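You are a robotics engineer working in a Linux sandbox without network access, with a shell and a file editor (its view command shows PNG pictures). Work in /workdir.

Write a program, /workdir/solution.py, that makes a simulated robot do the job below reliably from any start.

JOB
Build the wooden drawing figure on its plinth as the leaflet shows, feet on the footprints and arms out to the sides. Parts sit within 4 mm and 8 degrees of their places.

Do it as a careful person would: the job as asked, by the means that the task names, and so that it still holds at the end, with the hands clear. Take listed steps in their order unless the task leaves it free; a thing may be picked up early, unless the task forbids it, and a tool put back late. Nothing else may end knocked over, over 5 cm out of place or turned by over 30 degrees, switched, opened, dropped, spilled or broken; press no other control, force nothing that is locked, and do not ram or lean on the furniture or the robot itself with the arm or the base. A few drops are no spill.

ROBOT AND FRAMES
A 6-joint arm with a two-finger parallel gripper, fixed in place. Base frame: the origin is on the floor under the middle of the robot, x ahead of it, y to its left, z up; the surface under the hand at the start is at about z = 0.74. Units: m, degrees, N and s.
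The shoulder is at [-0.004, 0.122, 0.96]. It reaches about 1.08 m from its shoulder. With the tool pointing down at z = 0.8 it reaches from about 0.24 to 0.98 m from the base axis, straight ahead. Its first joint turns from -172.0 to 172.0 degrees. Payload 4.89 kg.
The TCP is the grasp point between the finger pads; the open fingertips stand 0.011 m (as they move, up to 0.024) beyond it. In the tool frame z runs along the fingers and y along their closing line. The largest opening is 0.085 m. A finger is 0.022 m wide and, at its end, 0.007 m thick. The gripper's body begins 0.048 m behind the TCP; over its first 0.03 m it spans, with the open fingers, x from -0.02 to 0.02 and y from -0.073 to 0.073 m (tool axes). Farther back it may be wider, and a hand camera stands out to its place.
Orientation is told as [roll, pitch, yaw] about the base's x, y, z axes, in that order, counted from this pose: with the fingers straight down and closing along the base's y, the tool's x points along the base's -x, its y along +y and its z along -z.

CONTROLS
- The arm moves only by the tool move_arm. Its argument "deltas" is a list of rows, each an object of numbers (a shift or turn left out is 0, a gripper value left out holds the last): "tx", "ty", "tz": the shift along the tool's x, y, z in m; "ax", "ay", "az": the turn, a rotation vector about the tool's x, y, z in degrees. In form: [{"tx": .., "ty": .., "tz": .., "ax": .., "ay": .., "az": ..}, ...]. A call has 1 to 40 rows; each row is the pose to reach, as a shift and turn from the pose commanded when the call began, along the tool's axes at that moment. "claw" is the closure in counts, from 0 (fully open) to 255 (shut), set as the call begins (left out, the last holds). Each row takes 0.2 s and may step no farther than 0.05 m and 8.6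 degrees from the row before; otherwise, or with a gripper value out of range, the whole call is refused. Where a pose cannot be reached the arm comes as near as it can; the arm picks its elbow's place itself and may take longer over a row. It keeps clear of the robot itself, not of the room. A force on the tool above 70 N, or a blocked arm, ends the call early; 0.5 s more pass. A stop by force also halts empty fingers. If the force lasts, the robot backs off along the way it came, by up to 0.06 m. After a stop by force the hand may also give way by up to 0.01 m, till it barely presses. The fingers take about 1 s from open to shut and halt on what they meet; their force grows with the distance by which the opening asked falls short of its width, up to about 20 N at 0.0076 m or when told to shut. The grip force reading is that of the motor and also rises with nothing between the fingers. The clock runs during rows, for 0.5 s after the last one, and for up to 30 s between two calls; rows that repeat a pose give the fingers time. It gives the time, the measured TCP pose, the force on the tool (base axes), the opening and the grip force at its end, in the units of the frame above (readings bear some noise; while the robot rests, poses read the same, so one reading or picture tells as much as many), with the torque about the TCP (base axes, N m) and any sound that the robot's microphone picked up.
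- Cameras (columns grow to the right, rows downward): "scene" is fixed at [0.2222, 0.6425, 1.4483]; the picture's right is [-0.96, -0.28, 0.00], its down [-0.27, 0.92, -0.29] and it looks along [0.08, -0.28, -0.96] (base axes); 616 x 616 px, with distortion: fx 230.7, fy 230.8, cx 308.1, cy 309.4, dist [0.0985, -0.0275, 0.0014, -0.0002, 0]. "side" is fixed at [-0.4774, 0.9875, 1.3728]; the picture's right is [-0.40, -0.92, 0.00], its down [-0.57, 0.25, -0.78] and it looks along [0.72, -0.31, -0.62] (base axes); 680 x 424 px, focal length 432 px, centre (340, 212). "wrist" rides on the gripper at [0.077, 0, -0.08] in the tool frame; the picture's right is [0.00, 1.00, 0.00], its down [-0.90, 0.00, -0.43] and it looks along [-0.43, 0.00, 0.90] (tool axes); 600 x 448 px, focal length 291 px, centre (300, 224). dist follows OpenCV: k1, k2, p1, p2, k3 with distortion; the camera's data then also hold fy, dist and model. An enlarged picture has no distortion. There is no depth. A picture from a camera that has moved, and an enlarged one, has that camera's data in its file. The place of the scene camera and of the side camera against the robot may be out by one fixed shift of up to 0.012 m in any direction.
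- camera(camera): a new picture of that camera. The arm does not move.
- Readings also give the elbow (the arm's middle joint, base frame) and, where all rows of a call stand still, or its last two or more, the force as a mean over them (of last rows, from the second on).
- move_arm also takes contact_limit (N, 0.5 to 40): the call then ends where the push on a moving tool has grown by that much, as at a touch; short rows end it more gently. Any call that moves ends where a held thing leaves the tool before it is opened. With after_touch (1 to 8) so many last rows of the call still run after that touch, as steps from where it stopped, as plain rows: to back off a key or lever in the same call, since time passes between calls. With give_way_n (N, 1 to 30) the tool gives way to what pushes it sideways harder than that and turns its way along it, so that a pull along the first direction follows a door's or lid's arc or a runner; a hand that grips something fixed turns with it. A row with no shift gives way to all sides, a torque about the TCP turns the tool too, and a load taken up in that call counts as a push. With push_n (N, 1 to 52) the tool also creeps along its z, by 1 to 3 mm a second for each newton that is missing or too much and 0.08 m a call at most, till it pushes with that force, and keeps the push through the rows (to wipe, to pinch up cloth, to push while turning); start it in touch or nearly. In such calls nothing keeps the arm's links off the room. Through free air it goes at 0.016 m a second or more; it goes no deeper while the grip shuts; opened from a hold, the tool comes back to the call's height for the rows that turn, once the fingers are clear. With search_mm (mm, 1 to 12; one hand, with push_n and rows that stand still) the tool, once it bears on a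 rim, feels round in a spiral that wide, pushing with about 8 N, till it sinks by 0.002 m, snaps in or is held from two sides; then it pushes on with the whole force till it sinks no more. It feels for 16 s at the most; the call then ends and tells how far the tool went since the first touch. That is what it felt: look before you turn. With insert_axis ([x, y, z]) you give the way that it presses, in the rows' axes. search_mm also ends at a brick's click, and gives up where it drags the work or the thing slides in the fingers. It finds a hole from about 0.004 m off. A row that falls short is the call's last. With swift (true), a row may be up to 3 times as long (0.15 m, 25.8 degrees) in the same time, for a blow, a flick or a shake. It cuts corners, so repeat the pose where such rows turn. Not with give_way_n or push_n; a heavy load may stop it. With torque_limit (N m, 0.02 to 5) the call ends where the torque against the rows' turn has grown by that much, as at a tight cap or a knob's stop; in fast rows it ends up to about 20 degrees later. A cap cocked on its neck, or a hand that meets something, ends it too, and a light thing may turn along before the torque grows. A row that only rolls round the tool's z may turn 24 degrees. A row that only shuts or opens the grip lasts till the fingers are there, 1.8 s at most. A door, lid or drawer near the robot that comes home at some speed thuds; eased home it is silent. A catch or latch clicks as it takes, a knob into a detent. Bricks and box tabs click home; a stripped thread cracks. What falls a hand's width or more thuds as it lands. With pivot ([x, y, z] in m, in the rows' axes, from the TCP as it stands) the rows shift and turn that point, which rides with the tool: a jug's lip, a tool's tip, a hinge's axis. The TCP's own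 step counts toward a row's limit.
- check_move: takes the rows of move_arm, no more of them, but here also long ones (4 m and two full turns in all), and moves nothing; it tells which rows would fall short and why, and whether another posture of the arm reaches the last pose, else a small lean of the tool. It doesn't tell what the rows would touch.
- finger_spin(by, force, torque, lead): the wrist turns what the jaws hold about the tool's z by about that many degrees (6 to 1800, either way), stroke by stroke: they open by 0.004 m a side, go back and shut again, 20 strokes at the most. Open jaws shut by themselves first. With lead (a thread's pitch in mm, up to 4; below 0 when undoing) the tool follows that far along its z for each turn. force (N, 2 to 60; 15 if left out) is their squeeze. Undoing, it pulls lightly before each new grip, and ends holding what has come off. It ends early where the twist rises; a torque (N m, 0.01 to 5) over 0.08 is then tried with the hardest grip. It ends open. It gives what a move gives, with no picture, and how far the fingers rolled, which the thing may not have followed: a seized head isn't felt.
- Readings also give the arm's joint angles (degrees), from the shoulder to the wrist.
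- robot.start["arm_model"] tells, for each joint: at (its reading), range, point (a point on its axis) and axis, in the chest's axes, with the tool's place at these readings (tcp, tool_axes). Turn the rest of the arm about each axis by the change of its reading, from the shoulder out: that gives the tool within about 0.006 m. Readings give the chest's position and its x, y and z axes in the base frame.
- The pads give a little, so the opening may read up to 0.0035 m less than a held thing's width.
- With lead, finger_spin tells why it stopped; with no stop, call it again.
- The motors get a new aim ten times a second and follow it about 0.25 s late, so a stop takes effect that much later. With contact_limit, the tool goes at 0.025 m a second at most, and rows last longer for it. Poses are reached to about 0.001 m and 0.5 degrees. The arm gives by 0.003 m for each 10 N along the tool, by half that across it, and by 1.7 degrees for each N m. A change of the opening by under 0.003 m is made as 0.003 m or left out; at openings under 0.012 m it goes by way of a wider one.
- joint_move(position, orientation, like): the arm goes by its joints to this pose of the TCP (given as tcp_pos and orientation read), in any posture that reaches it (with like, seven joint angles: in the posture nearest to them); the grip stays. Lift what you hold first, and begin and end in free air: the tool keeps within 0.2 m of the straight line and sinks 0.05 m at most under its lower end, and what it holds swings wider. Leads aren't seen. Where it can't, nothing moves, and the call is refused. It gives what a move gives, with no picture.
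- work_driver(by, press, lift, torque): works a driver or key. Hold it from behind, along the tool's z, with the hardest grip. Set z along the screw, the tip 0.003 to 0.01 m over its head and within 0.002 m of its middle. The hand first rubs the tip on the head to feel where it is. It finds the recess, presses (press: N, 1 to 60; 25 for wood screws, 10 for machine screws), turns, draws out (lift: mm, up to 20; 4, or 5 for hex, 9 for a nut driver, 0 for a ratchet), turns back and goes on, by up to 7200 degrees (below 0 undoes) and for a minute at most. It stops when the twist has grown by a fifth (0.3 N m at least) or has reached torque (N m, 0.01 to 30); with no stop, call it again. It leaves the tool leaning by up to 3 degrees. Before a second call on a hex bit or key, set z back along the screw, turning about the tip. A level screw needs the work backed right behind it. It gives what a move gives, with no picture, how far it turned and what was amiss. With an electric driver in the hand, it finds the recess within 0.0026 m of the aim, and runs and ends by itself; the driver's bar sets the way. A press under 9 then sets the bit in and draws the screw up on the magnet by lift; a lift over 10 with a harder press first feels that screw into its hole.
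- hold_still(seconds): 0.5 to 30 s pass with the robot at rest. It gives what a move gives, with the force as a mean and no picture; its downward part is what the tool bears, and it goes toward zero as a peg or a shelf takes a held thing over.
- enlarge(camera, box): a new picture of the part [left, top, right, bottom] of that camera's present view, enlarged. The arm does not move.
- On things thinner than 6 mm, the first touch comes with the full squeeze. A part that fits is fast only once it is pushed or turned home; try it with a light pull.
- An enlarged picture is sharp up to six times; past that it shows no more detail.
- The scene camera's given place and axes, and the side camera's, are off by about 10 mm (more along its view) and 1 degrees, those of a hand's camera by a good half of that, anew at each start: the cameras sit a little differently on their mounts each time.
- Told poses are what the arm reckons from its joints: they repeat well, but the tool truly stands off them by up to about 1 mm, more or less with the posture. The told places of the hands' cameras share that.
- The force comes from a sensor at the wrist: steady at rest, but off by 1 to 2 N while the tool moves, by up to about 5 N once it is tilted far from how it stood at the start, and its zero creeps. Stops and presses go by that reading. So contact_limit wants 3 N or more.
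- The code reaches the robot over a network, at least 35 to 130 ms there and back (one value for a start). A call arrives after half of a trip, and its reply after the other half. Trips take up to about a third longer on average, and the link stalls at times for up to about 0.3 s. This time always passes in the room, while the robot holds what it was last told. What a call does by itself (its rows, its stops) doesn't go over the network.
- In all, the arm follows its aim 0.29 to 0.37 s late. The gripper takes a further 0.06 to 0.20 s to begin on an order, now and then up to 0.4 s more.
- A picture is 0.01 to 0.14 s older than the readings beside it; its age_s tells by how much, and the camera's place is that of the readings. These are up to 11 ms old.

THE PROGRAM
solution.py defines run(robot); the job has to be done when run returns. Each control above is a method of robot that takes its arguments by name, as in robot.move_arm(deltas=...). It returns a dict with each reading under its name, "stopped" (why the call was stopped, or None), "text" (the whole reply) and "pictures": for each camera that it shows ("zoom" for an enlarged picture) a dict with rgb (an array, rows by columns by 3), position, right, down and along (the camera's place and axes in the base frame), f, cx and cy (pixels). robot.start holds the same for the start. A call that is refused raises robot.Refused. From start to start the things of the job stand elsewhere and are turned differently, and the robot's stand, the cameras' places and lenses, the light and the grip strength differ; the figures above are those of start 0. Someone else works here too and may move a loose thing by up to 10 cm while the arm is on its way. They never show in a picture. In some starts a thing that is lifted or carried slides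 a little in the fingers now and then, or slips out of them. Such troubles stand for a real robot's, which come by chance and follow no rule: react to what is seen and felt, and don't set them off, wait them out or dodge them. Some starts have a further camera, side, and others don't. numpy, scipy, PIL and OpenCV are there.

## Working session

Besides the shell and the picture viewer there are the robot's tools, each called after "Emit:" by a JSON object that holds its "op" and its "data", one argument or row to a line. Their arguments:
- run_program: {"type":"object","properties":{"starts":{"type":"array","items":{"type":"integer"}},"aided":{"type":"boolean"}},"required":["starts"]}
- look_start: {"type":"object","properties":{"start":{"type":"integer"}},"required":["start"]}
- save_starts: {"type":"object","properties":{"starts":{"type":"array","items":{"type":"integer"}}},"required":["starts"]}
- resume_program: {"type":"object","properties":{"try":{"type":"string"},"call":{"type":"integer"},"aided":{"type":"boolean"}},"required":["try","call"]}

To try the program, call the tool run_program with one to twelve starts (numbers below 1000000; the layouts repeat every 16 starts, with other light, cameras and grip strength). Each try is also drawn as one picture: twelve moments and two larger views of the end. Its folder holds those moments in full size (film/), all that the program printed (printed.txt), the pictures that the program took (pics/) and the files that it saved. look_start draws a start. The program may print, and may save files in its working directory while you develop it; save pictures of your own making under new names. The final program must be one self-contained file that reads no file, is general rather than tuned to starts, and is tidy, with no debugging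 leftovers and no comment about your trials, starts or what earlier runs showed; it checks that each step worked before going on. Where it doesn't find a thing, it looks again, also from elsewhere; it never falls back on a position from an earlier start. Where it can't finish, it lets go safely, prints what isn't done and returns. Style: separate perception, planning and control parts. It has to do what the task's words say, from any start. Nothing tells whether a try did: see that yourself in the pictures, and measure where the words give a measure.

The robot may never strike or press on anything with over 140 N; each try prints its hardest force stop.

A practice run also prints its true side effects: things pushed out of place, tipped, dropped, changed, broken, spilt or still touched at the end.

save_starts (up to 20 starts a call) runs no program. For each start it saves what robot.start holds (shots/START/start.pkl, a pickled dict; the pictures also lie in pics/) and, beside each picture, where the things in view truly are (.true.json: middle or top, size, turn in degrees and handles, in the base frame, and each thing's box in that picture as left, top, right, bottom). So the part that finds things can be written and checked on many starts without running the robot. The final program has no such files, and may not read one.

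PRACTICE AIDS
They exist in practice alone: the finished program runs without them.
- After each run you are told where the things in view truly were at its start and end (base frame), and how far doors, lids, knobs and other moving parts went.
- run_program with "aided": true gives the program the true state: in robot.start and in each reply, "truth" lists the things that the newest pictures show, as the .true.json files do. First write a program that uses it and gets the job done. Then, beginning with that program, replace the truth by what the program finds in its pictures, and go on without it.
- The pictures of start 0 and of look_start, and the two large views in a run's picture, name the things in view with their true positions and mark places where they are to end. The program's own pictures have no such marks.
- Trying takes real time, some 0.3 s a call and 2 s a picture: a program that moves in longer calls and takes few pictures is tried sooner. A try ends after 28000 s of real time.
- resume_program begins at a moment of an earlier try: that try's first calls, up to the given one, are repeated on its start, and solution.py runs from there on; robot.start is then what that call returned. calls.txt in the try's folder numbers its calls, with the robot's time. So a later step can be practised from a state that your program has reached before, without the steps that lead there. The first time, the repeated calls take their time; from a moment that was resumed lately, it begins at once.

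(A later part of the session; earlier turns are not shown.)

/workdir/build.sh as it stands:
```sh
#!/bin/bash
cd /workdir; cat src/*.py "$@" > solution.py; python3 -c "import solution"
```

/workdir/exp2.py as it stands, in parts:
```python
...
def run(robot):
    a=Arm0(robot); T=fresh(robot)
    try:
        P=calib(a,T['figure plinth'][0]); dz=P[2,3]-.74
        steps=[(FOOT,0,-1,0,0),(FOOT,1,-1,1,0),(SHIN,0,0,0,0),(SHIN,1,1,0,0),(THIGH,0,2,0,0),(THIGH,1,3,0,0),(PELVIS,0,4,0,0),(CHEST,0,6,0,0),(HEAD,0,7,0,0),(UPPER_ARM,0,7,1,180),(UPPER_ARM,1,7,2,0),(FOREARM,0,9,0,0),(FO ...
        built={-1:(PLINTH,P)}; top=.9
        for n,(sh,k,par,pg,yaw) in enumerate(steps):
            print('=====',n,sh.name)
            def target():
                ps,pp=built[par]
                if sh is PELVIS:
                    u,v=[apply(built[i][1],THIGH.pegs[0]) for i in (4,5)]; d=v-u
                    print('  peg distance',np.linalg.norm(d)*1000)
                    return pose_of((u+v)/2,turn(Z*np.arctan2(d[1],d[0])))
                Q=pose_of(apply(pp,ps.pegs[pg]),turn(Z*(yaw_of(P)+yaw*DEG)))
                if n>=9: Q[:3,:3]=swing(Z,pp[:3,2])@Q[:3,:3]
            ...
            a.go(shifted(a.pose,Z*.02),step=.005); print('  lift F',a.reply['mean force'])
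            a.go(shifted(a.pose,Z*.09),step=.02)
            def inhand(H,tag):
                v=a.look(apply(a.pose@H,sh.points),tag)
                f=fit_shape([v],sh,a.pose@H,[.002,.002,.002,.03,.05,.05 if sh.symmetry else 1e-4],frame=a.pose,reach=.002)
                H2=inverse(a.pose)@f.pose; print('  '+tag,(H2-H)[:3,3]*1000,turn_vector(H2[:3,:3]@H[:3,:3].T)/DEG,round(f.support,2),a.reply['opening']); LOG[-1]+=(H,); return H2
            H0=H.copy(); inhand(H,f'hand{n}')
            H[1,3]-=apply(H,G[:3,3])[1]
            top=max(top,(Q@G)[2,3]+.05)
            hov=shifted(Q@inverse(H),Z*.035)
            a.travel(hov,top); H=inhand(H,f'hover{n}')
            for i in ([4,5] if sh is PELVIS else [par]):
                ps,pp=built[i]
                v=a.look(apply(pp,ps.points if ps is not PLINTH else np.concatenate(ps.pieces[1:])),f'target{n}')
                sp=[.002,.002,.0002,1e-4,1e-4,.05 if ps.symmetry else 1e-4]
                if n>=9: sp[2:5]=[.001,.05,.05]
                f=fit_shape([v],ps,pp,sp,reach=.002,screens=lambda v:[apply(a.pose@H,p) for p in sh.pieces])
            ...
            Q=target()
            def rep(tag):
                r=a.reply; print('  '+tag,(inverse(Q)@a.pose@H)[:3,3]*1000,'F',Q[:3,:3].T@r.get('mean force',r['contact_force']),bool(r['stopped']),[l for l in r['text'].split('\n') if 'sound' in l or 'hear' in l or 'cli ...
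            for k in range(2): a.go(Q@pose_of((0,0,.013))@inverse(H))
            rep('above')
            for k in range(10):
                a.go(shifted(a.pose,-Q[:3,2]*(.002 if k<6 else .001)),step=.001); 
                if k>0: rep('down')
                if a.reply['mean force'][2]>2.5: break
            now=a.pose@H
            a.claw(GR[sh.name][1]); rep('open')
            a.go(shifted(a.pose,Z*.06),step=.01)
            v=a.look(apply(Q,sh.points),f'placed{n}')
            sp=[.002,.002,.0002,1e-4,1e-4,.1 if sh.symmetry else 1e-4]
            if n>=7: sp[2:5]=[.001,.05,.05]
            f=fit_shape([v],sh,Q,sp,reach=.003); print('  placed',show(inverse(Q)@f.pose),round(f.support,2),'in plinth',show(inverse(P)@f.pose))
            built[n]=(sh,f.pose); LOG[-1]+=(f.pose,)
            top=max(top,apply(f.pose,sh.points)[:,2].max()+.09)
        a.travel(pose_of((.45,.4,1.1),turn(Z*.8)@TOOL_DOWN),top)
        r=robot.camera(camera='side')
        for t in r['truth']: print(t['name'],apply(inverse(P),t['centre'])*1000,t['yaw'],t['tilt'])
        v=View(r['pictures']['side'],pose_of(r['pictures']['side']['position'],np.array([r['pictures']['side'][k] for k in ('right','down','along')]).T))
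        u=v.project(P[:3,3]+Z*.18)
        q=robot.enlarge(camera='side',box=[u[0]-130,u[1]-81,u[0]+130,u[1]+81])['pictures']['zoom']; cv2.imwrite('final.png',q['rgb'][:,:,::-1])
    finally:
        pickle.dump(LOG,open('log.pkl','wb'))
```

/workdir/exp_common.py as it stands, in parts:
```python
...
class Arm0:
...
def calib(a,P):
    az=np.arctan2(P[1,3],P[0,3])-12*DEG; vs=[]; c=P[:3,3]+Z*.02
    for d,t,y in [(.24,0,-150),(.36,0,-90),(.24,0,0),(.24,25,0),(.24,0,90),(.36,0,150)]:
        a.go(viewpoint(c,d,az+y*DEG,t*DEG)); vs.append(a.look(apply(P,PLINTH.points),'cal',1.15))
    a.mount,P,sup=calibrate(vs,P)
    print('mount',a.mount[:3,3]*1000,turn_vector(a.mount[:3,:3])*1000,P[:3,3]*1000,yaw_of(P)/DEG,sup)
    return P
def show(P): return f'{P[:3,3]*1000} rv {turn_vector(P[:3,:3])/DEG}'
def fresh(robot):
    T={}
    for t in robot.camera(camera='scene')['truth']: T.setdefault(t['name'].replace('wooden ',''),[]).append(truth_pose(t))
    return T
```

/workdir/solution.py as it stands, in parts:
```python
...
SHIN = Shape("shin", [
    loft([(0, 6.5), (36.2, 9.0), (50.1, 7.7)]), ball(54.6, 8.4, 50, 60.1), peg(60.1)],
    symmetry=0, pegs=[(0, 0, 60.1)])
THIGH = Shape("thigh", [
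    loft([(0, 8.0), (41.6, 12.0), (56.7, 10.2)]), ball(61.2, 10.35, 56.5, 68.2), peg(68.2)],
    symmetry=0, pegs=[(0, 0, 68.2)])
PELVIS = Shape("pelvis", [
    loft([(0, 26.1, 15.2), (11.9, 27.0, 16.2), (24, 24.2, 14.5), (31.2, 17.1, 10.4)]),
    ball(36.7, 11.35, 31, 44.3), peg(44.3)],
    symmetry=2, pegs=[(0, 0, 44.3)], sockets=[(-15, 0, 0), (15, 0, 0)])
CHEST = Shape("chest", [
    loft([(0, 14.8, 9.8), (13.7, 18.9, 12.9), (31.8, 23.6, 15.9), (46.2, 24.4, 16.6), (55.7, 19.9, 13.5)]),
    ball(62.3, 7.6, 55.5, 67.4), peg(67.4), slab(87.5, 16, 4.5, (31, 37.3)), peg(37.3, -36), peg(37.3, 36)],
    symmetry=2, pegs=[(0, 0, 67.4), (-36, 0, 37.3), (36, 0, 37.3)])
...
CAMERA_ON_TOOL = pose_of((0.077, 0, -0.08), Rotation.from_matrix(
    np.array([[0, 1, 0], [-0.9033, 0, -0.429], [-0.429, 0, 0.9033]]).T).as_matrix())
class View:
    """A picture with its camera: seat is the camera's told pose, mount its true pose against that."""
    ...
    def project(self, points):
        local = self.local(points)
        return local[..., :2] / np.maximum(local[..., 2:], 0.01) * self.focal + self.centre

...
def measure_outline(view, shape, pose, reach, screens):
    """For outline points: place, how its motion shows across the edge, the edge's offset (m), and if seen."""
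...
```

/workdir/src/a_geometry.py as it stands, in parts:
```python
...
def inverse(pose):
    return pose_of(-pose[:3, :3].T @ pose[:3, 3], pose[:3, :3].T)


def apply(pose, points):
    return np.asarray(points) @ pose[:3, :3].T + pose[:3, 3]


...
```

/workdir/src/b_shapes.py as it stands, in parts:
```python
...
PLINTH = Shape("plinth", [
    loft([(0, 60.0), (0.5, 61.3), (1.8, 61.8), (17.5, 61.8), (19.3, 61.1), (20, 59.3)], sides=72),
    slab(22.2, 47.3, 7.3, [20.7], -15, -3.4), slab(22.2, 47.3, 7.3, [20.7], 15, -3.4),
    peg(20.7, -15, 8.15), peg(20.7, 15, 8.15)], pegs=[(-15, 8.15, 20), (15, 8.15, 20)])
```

Emit:
{"op": "run_program", "data": {
  "starts": [7],
  "aided": true
}}

```text
start 7: the program crashed; ended at 380 s after 248 calls; force stops 0; side effects: none; picture: runs/008_start7/film.png
truly, at the start (base frame, m): wooden foot middle [0.097, 0.591, 0.757], turned 54.0 degrees; wooden foot middle [-0.002, 0.761, 0.757], turned -1.0 degrees; wooden shin middle [0.137, 0.791, 0.775], turned 89.0 degrees; wooden shin middle [0.259, 0.536, 0.787], turned 68.0 degrees; wooden thigh middle [0.514, 0.459, 0.779], turned 133.0 degrees; wooden thigh middle [0.441, 0.575, 0.779], turned 135.0 degrees; wooden pelvis middle [0.247, 0.758, 0.767], turned -46.0 degrees; wooden chest middle [-0.017, 0.594, 0.779], turned -38.0 degrees; wooden head middle [0.198, 0.815, 0.76], turned -26.0 degrees; wooden upper arm middle [0.329, 0.678, 0.753], turned -6.0 degrees; wooden upper arm middle [0.424, 0.316, 0.753], turned 51.0 degrees; wooden forearm middle [0.345, 0.46, 0.787], turned -36.0 degrees; wooden forearm middle [0.423, 0.477, 0.787], turned -36.0 degrees; peg board middle [0.342, 0.5, 0.751], turned -36.0 degrees; figure plinth middle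 [0.201, 0.64, 0.755], turned -45.0 degrees; leaflet middle [0.478, 0.775, 0.873], turned -44.0 degrees
truly, at the end (base frame, m): wooden foot middle [0.19, 0.649, 0.777], turned -42.0 degrees; wooden foot middle [0.211, 0.628, 0.777], turned -43.0 degrees; wooden shin middle [0.197, 0.656, 0.818], turned 89.0 degrees; wooden shin middle [0.218, 0.635, 0.818], turned 64.0 degrees; wooden thigh middle [0.197, 0.657, 0.882], turned 133.0 degrees; wooden thigh middle [0.218, 0.635, 0.882], turned 135.0 degrees; wooden pelvis middle [0.208, 0.646, 0.938], turned -46.0 degrees; wooden chest middle [0.208, 0.646, 0.993], turned -45.0 degrees; wooden head middle [0.198, 0.815, 0.76], turned -26.0 degrees; wooden upper arm middle [0.329, 0.678, 0.753], turned -6.0 degrees; wooden upper arm middle [0.424, 0.316, 0.753], turned 51.0 degrees; wooden forearm middle [0.345, 0.46, 0.787], turned -36.0 degrees; wooden forearm middle [0.423, 0.477, 0.787], turned -36.0 degrees; figure plinth middle [0.201, 0.64, 0.755], turned -45.0 degrees; leaflet middle [0.478, 0.775, 0.873], turned -44.0 degrees; peg board middle [0.342, 0.5, 0.751], turned -36.0 degrees
 0.05 -0.  ] rv [ 0. -0.  0.] 0.23 21
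  peg distance 30.276344883491895
  above [-0.07  0.39 12.86] F [ 0.46 -0.29 -0.54] False []
  down [ 0.35 -0.59  9.26] F [ 0.19 -1.02  0.06] False []
  down [ 0.07 -0.31  7.16] F [ 0.47 -0.29  0.  ] False []
  down [-0.   -0.38  5.16] F [ 0.72 -0.48  0.31] False []
  down [ 0.21 -0.45  3.46] F [ 0.37 -1.12  0.57] False []
  down [ 0.14 -0.38  1.16] F [ 0.32 -0.98  0.47] False []
  down [ 0.07 -0.45 -0.14] F [ 0.24 -0.73  0.19] False []
  down [ 0.02 -0.45 -0.24] F [ 0.07 -0.65  2.48] False []
  down [-0.24 -0.38 -0.54] F [ 0.01 -0.63  4.47] False []
  open [-0.24 -0.52 -0.44] F [ 0.28 -0.68  0.44] False []
  placed [-0.19 -0.11 -0.  ] rv [-0.    0.    0.58] 0.35 in plinth [ -0.45   8.94 172.03] rv [-0.    0.    0.29]
===== 7 chest
  pre [0.69 0.56 0.  ] 0.7227979274611399
  w 0.0328 38.6
  lift F [-0.04, -0.5, -0.43]
  hand7 [ 0.24  0.49 -0.19] [-0.1  -0.12  0.13] 0.68 0.0328
  hover7 [ 1.47 -0.08 -0.59] [ 0.05  0.31 -0.11] 0.52 0.0328
  target [-1.33  0.27 -0.  ] rv [-0.    0.   -1.97] 0.44 58
  above [-0.05 -0.42 12.96] F [ 0.26 -0.46 -0.14] False []
  down [-0.12 -0.07  9.16] F [ 0.71 -0.15 -0.11] False []
  down [-0.12 -0.07  7.16] F [ 0.45 -0.19 -0.24] False []
  down [-0.12 -0.21  5.46] F [ 0.04 -0.27  0.37] False []
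  down [-0.4  -0.21  3.26] F [-0.05 -0.12  0.65] False []
  down [-0.05 -0.14  1.46] F [0.04 0.18 0.46] False []
  down [-0.05 -0.14  0.36] F [-0.22 -0.11  0.16] False []
  down [ 0.02 -0.07 -0.64] F [-0.17 -0.21  0.9 ] False []
  down [-0.07 -0.16 -0.73] F [-0.08 -0.32  3.41] False []
  open [-0.14  0.06 -1.63] F [ 0.1  -0.16  1.07] False []
  placed [ 0.16 -0.43 -0.77] rv [-0.14  1.36 -0.37] 0.46 in plinth [ -1.62   8.77 215.56] rv [-0.14  1.36 -0.37]
===== 8 head
Traceback (most recent call last):
  File "solution.py", line 517, in run
    a.travel(shifted(F@G,Z*.05),top,claw=GR[sh.name][1])
    ~~~~~~~~^^^^^^^^^^^^^^^^^^^^^^^^^^^^^^^^^^^^^^^^^^^^
  File "solution.py", line 458, in travel
    if goal[2,3]<z-.003: s.go(shifted(goal,Z*(z-goal[2,3])),hold=0)
                         ~~~~^^^^^^^^^^^^^^^^^^^^^^^^^^^^^^^^^^^^^^
  File "solution.py", line 448, in go
    if b is None: raise Trouble('unreachable')
                  ^^^^^^^^^^^^^^^^^^^^^^^^^^^^
<run_path>.Trouble: unreachable
```

```bash
cd /workdir; wc $(ls -d runs/* | tail -1)/printed.txt; grep -v "down" $(ls -d runs/* | tail -1)/printed.txt | cut -c1-150 | head -120
```

```text
 152 1396 7921 runs/008_start7/printed.txt
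mount [-1.38 -4.9   2.9 ] [-2.99 -0.37 -0.08] [201.66 639.57 740.55] -44.92111070875256 0.8390083632019116
===== 0 foot
  pre [ 0.43  0.36 -0.03] 0.9732142857142857
  w 0.042 37.7
  lift F [0.11, 0.09, -0.02]
  hand0 [-0.47  0.46  0.49] [-0.33  0.66  0.18] 0.67 0.042
  hover0 [-0.38 -0.08  0.68] [0.02 1.36 0.21] 0.78 0.042
  target [ 0.02  0.25 -0.1 ] rv [ 0.   -0.   -0.06] 1.0 288
  above [ 0.34  0.86 12.75] F [ 0.45 -0.57 -0.06] False []
  open [0.41 0.46 8.54] F [-0.21 -0.91  0.12] False []
  placed [-0.28  0.07  0.07] rv [-0.   -0.    2.93] 0.9 in plinth [-15.25   8.48  19.96] rv [-0.   -0.    2.93]
===== 1 foot
  pre [-0.11  0.44 -0.  ] 0.968609865470852
  w 0.042 37.8
  lift F [0.16, -0.49, 0.49]
  hand1 [-0.67 -0.02  0.75] [-0.19  0.68 -0.49] 0.84 0.042
  hover1 [ 0.28  0.1  -0.55] [-0.04 -0.39  0.87] 0.45 0.042
  target [0.07 0.14 0.05] rv [ 0.    0.   -0.02] 0.99 285
  above [-0.22 -0.25 12.59] F [ 0.71 -0.14  0.22] False []
  open [0.35 0.08 9.41] F [ 0.68 -0.92  1.27] False []
  placed [-0.04 -0.19  0.11] rv [-0.  -0.   1.5] 0.86 in plinth [15.06  8.32 20.05] rv [-0.  -0.   1.5]
===== 2 shin
  pre [0.41 0.42 0.02] 0.7931034482758621
  w 0.0177 38.9
  lift F [0.29, 0.32, -0.15]
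  hand2 [-0.22 -0.13  0.33] [0.58 0.52 0.  ] 0.66 0.0177
  hover2 [ 0.32 -0.24  0.18] [0.5  0.54 0.  ] 0.5 0.0177
  target [0.48 0.02 0.09] rv [-0.    0.   -0.71] 0.92 197
  above [-0.02 -0.09 12.78] F [0.23 0.49 0.07] False []
  open [-0.44  0.33 -1.72] F [ 0.01 -0.44  1.06] False []
  placed [-0.09  0.39  0.03] rv [-0.  0. -0.] 0.53 in plinth [-14.87   8.92  43.68] rv [-0.  0. -0.]
===== 3 shin
  pre [0.8  0.33 0.02] 0.8731707317073171
  w 0.018 38.7
  lift F [-0.02, -0.2, -0.01]
  hand3 [ 0.29  0.18 -0.13] [0.41 0.46 0.  ] 0.51 0.018
  hover3 [ 0.71 -0.18 -0.32] [ 0.19  0.41 -0.  ] 0.43 0.018
  target [0.25 0.31 0.08] rv [-0.   -0.    0.21] 0.9 192
  above [-0.35  0.79 13.3 ] F [-0.35  0.06  1.12] False []
  open [-0.14  0.57 -1.6 ] F [0.41 0.14 0.93] False []
  placed [0.27 0.4  0.  ] rv [-0.  0. -0.] 0.43 in plinth [15.57  9.04 43.74] rv [-0.  0. -0.]
===== 4 thigh
  pre [ 0.7  -0.35  0.01] 0.6818181818181818
  w 0.0235 38.7
  lift F [0.06, -0.87, 0.33]
  hand4 [ 0.39 -0.02 -0.67] [ 0.01 -0.26 -0.  ] 0.61 0.0235
  hover4 [ 0.32 -0.16 -0.13] [0.17 0.54 0.  ] 0.49 0.0235
  target [-0.22  0.16  0.01] rv [-0. -0.  0.] 0.35 59
  above [ 0.14  0.42 12.95] F [0.33 0.08 0.65] False []
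  open [ 0.22  0.49 -0.55] F [ 0.49 -0.27  0.06] False []
  placed [-0.67  0.03  0.03] rv [ 0.  0. -0.] 0.62 in plinth [-15.75   9.11 103.82] rv [ 0.  0. -0.]
===== 5 thigh
  pre [ 0.18 -0.42  0.02] 0.6900826446280992
  w 0.0235 38.7
  lift F [-0.46, -0.28, -0.3]
  hand5 [ 0.04 -0.42 -0.53] [ 0.43 -0.86 -0.  ] 0.59 0.0235
  hover5 [ 0.38 -0.33 -0.29] [ 0.38  0.22 -0.  ] 0.49 0.0235
  target [-0.22 -0.01  0.01] rv [-0.  0. -0.] 0.35 60
  above [-0.04  0.13 12.46] F [0.21 0.02 0.7 ] False []
  open [ 0.32  0.06 -2.24] F [ 0.07 -0.1   1.03] False []
  placed [ 0.55 -0.1  -0.02] rv [ 0. -0. -0.] 0.52 in plinth [ 15.91   8.93 103.82] rv [ 0. -0. -0.]
===== 6 pelvis
  peg distance 31.66142113724038
  pre [0.3  0.57 0.01] 0.5212355212355212
  w 0.0319 38.4
  lift F [-0.08, 0.17, 0.0]
  hand6 [-0.59 -0.65  0.36] [ 0.74 -0.22 -0.95] 0.51 0.0319
  hover6 [1.31 0.3  0.3 ] [ 0.15  2.36 -1.72] 0.42 0.0319
  target [0.36 0.03 0.02] rv [0. 0. 0.] 0.39 72
  target [-1.03  0.05 -0.  ] rv [ 0. -0.  0.] 0.23 21
  peg distance 30.276344883491895
  above [-0.07  0.39 12.86] F [ 0.46 -0.29 -0.54] False []
  open [-0.24 -0.52 -0.44] F [ 0.28 -0.68  0.44] False []
  placed [-0.19 -0.11 -0.  ] rv [-0.    0.    0.58] 0.35 in plinth [ -0.45   8.94 172.03] rv [-0.    0.    0.29]
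===== 7 chest
  pre [0.69 0.56 0.  ] 0.7227979274611399
  w 0.0328 38.6
  lift F [-0.04, -0.5, -0.43]
  hand7 [ 0.24  0.49 -0.19] [-0.1  -0.12  0.13] 0.68 0.0328
  hover7 [ 1.47 -0.08 -0.59] [ 0.05  0.31 -0.11] 0.52 0.0328
  target [-1.33  0.27 -0.  ] rv [-0.    0.   -1.97] 0.44 58
  above [-0.05 -0.42 12.96] F [ 0.26 -0.46 -0.14] False []
  open [-0.14  0.06 -1.63] F [ 0.1  -0.16  1.07] False []
  placed [ 0.16 -0.43 -0.77] rv [-0.14  1.36 -0.37] 0.46 in plinth [ -1.62   8.77 215.56] rv [-0.14  1.36 -0.37]
===== 8 head
Traceback (most recent call last):
  File "solution.py", line 517, in run
    a.travel(shifted(F@G,Z*.05),top,claw=GR[sh.name][1])
    ~~~~~~~~^^^^^^^^^^^^^^^^^^^^^^^^^^^^^^^^^^^^^^^^^^^^
  File "solution.py", line 458, in travel
    if goal[2,3]<z-.003: s.go(shifted(goal,Z*(z-goal[2,3])),hold=0)
                         ~~~~^^^^^^^^^^^^^^^^^^^^^^^^^^^^^^^^^^^^^^
  File "solution.py", line 448, in go
    if b is None: raise Trouble('unreachable')
                  ^^^^^^^^^^^^^^^^^^^^^^^^^^^^
<run_path>.Trouble: unreachable
```

```bash
cd /workdir && ls -l --time-style=full-iso runs/008_start7/{solution.py,log.pkl,printed.txt} runs/008_start7/pics | awk '{print $7,$9}' | sed -n '1,6p;60,64p;$p'; cat > show.py <<'EOF'
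from solution import *
def overlay(v,sh,pose,screens=(),reach=.001):
    im=v.rgb[:,:,::-1].copy()
    pts,sl,off,seen=measure_outline(v,sh,pose,reach,screens)
    for u,o,s in zip(v.project(pts),off,seen):
        cv2.circle(im,tuple(np.round(u).astype(int).tolist()),1,(0,255,0) if s and abs(o)<.00035 else (255,0,0) if s else (0,0,255),-1)
    return im
def sheet(ims,cols,path='v/a.png',scale=1):
    ims=list(ims)
    while len(ims)%cols: ims.append(ims[0]*0)
    im=np.vstack([np.hstack(ims[i:i+cols]) for i in range(0,len(ims),cols)])
    cv2.imwrite(path,cv2.resize(im,None,fx=scale,fy=scale,interpolation=cv2.INTER_AREA))
EOF
cat > t3.py <<'EOF'
from show import *
import pickle
L=pickle.load(open('runs/008_start7/log.pkl','rb'))
D={l[0]:l for l in L}
ims=[]
for n,sh in [('hand3',SHIN),('hover3',SHIN),('target4',SHIN),('placed3',SHIN),('hover6',PELVIS),('target6',THIGH),('pre6',PELVIS),('hover7',CHEST),('placed7',CHEST)]:
    l=D[n]; v=View(l[1],l[2]@CAMERA_ON_TOOL,l[3]); P=l[2]@l[5] if n[0]=='h' else l[5]
    ims.append(overlay(v,sh,P))
sheet(ims,3,scale=.85)
EOF
python3 t3.py
```

```text
20:11:57.974478978 runs/008_start7/log.pkl
20:11:57.978478978 runs/008_start7/printed.txt
20:05:52.532372019 runs/008_start7/solution.py
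 
 
 
00:00:00.000000000 093_zoom.png
00:00:00.000000000 110_zoom.json
00:00:00.000000000 110_zoom.png
00:00:00.000000000 111_scene.json
00:00:00.000000000 111_scene.png
00:00:00.000000000 283_scene.png
```

View /workdir/v/a.png

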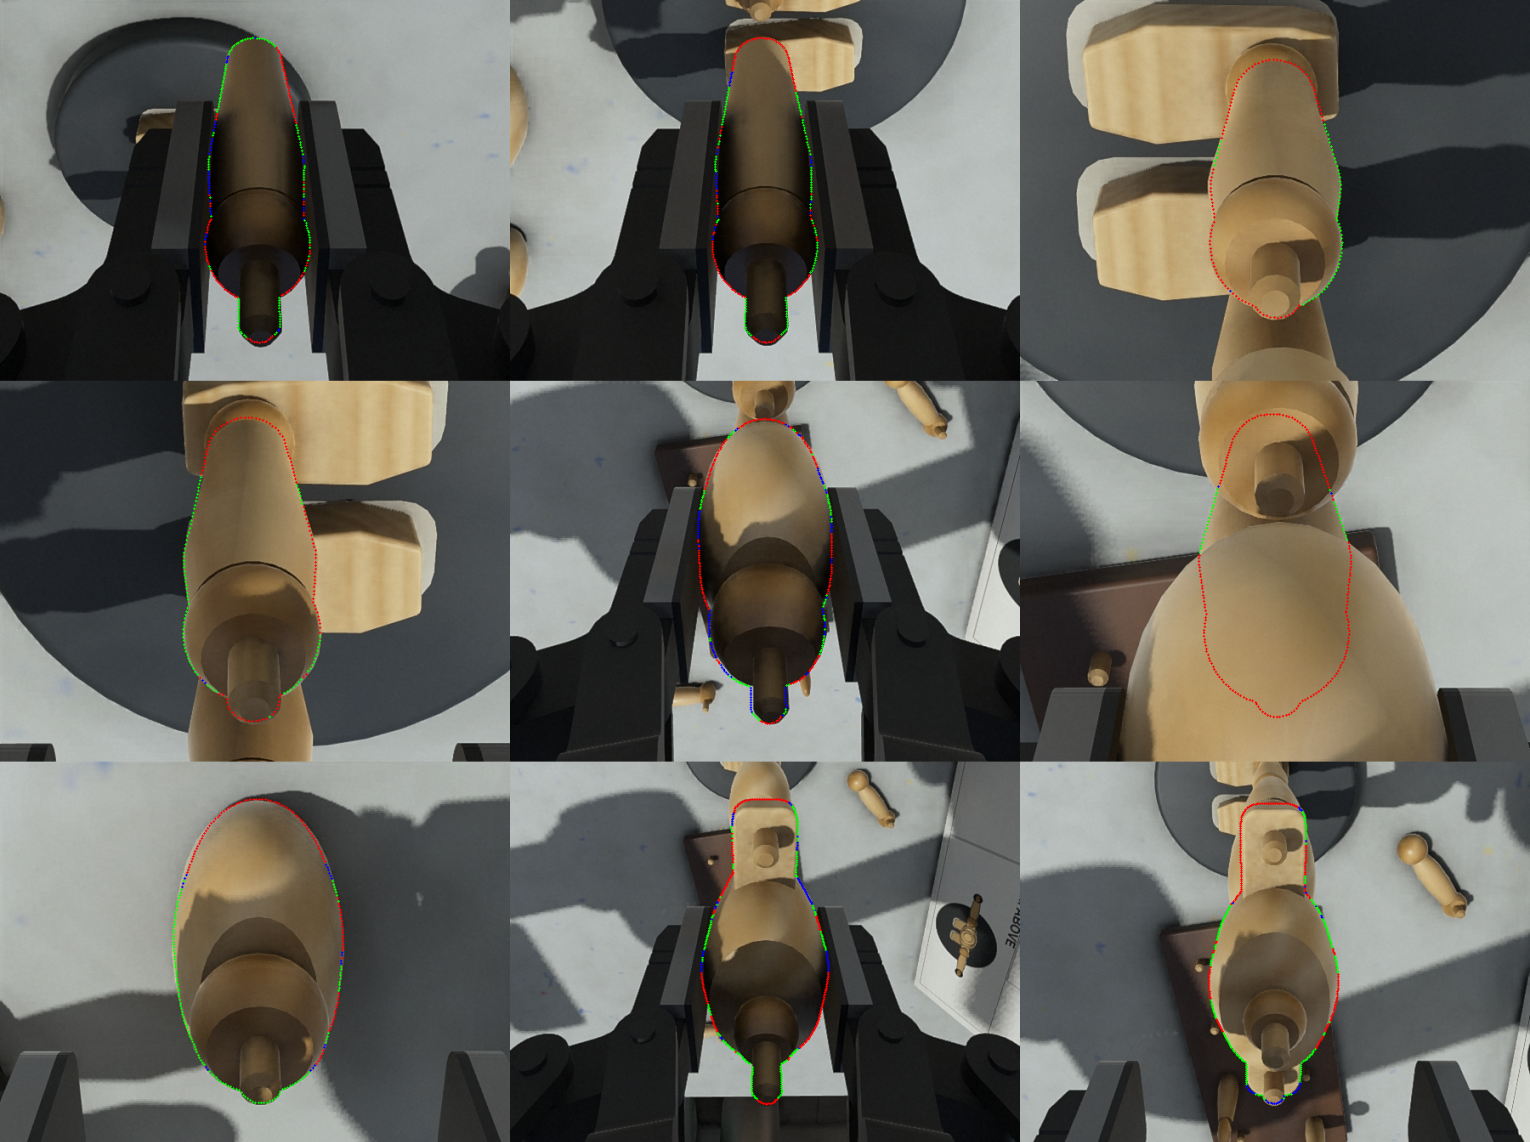

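```bash
cd /workdir
python3 - <<'EOF'
import pickle,numpy as np
L=pickle.load(open('/workdir/runs/008_start7/log.pkl','rb')); D={l[0]:l for l in L}
st=pickle.load(open('/workdir/shots/7/start.pkl','rb'))
s=open('/workdir/exp2.py').read()
s=s.replace("a=Arm0(robot); T=fresh(robot)",f"robot.start.setdefault('arm_model',{st['arm_model']!r}); robot.start['pictures']=robot.camera(camera='wrist')['pictures']; print(robot.start.keys()); a=Arm0(robot); T=fresh(robot)")
s=s.replace("P=calib(a,T['figure plinth'][0]); dz",f"a.mount=np.array({D['placed7'][3].tolist()}); P=np.array({D['target1'][5].tolist()}); dz")
s=s.replace("built={-1:(PLINTH,P)}; top=.9",f"built={{-1:(PLINTH,P),7:(CHEST,np.array({D['placed7'][5].tolist()}))}}; top=1.1")
s=s.replace("            print('=====',n,sh.name)","            if n<9: continue\n            print('=====',n,sh.name)")
s=s.replace("top=max(top,(Q@G)[2,3]+.05)","top=max(top,(Q@G)[2,3]+.04)").replace("top=max(top,apply(f.pose,sh.points)[:,2].max()+.09)","top=max(top,apply(f.pose,sh.points)[:,2].max()+.06)\n            for t in robot.camera(camera='side')['truth']:\n                if t['centre'][2]>.92: print('  T',t['name'],apply(inverse(P),t['centre'])*1000,t['yaw'],t['tilt'])")
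s=s.replace("if a.reply['mean force'][2]>2.5: break","if a.reply['mean force'][2]>2.0 and k>4: break")
open('/workdir/exp3.py','w').write(s)
EOF
tail -5 runs/008_start7/calls.txt; ./build.sh exp_common.py exp3.py
```

```text
244 376.0 s move_arm
245 378.6 s move_arm
246 378.7 s enlarge
247 378.9 s camera
248 380.1 s move_arm
```

Emit:
{"op": "resume_program", "data": {
  "try": "008_start7",
  "call": 245,
  "aided": true
}}

```text
start 7: the program ran to its end; ended at 588 s after 135 calls; force stops 0; side effects: none; picture: runs/009_start7/film.png
truly, at the start (base frame, m): wooden foot middle [0.097, 0.591, 0.757], turned 54.0 degrees; wooden foot middle [-0.002, 0.761, 0.757], turned -1.0 degrees; wooden shin middle [0.137, 0.791, 0.775], turned 89.0 degrees; wooden shin middle [0.259, 0.536, 0.787], turned 68.0 degrees; wooden thigh middle [0.514, 0.459, 0.779], turned 133.0 degrees; wooden thigh middle [0.441, 0.575, 0.779], turned 135.0 degrees; wooden pelvis middle [0.247, 0.758, 0.767], turned -46.0 degrees; wooden chest middle [-0.017, 0.594, 0.779], turned -38.0 degrees; wooden head middle [0.198, 0.815, 0.76], turned -26.0 degrees; wooden upper arm middle [0.329, 0.678, 0.753], turned -6.0 degrees; wooden upper arm middle [0.424, 0.316, 0.753], turned 51.0 degrees; wooden forearm middle [0.345, 0.46, 0.787], turned -36.0 degrees; wooden forearm middle [0.423, 0.477, 0.787], turned -36.0 degrees; peg board middle [0.342, 0.5, 0.751], turned -36.0 degrees; figure plinth middle [0.201, 0.64, 0.755], turned -45.0 degrees; leaflet middle [0.478, 0.775, 0.873], turned -44.0 degrees
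truly, at the end (base frame, m): wooden foot middle [0.19, 0.649, 0.777], turned -42.0 degrees; wooden foot middle [0.211, 0.628, 0.777], turned -43.0 degrees; wooden shin middle [0.197, 0.656, 0.818], turned 90.0 degrees; wooden shin middle [0.218, 0.635, 0.818], turned 65.0 degrees; wooden thigh middle [0.197, 0.657, 0.882], turned 134.0 degrees; wooden thigh middle [0.218, 0.635, 0.882], turned 136.0 degrees; wooden pelvis middle [0.207, 0.646, 0.938], turned -45.0 degrees; wooden chest middle [0.21, 0.644, 0.994], turned -45.0 degrees; wooden head middle [0.198, 0.815, 0.76], turned -26.0 degrees; wooden upper arm middle [-0.077, 0.892, 0.748], turned 129.0 degrees; wooden upper arm middle [0.254, 0.6, 0.996], turned -46.0 degrees; wooden forearm middle [0.042, 0.624, 0.746], turned -126.0 degrees; wooden forearm middle [0.28, 0.574, 1.026], turned -49.0 degrees; peg board middle [0.342, 0.5, 0.751], turned -36.0 degrees
] F [0.11 0.49 0.46] False []
  down [-0.94  0.01  1.15] F [-0.26 -0.25 -0.1 ] False []
  down [-1.05 -0.13  0.24] F [-0.44 -0.19  0.37] False []
  down [-1.16 -0.12 -0.86] F [-0.24 -0.26  0.84] False []
  down [-1.06 -0.04 -1.76] F [ 0.14 -0.03  0.85] False []
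  down [-0.81 -0.11 -2.85] F [0.19 0.11 1.16] False []
  open [-0.81 -0.11 -2.85] F [0.18 0.12 1.29] False ['heard: thud']
  placed [ 0.45 -1.26  0.1 ] rv [ 1.31  2.38 -1.94] 0.17 in plinth [-86.31   6.42 271.33] rv [ 1.    4.25 -1.97]
  T wooden pelvis [ -0.86   7.94 197.5 ] -45.0 0
  T wooden chest [  2.68   8.64 253.5 ] -45.0 6
  T wooden upper arm [ 65.61   7.94 256.5 ] -46.0 12
===== 12 forearm
  pre [ 1.02 -0.15  0.  ] 0.6756756756756757
  w 0.0084 39.1
  lift F [0.2, -0.28, 0.42]
  hand12 [-0.54  0.31  0.29] [-0.1   0.02 -1.09] 0.27 0.0084
  hover12 [-0.32 -0.07 -0.42] [-0.51  0.51 -0.4 ] 0.42 0.0084
  target [ 2.43  0.24 -0.57] rv [-0.01  4.84 -0.66] 0.64 86
  above [ 0.16  0.11 12.38] F [0.36 0.03 2.09] False []
  down [ 0.3  -0.08  8.57] F [0.1  0.98 1.08] False []
  down [ 0.37 -0.11  6.57] F [0.56 0.46 0.96] False []
  down [ 0.49 -0.06  4.87] F [0.38 0.13 1.1 ] False []
  down [-0.23 -0.15  2.98] F [0.34 0.28 1.03] False []
  down [-0.2   0.59  0.76] F [ 0.4  -0.17  1.17] False []
  down [ 0.15  0.65 -0.41] F [ 0.48 -0.32  1.04] False []
  down [ 0.2   0.42 -1.51] F [ 0.49 -0.33  0.76] False []
  down [ 0.11  0.62 -2.63] F [ 0.42 -0.24  0.61] False []
  down [ 0.29  0.39 -3.61] F [ 0.35 -0.11  0.66] False []
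  open [ 0.31  0.33 -3.71] F [ 0.35 -0.56  0.68] False []
  placed [-0.62 -0.19  0.09] rv [-0.43 -0.89  0.58] 0.14 in plinth [ 92.81   7.56 261.67] rv [0.37 5.4  0.6 ]
  T wooden pelvis [ -0.86   7.94 197.5 ] -45.0 0
  T wooden chest [  2.68   8.64 253.5 ] -45.0 6
  T wooden upper arm [ 64.9    8.65 255.5 ] -46.0 13
  T wooden forearm [101.67   8.65 285.5 ] -49.0 19
wooden foot [-15.    -1.97  36.5 ] -42.0 0
wooden foot [14.7  -1.96 36.5 ] -43.0 0
wooden shin [-15.     7.93  77.5 ] 90.0 0
wooden shin [14.7   7.94 77.5 ] 65.0 0
wooden thigh [-15.71   8.64 141.5 ] 134.0 0
wooden thigh [ 14.7    7.94 141.5 ] 136.0 0
wooden pelvis [ -0.86   7.94 197.5 ] -45.0 0
wooden chest [  2.68   8.64 253.5 ] -45.0 6
wooden head [-126.73  121.06   19.5 ] -26.0 0
wooden upper arm [-375.62  -18.96    7.5 ] 129.0 109
wooden upper arm [ 64.9    8.65 255.5 ] -46.0 13
wooden forearm [-101.96 -124.3     5.5 ] -126.0 94
wooden forearm [101.67   8.65 285.5 ] -49.0 19
peg board [197.84   0.17  10.5 ] -36.0 0
```

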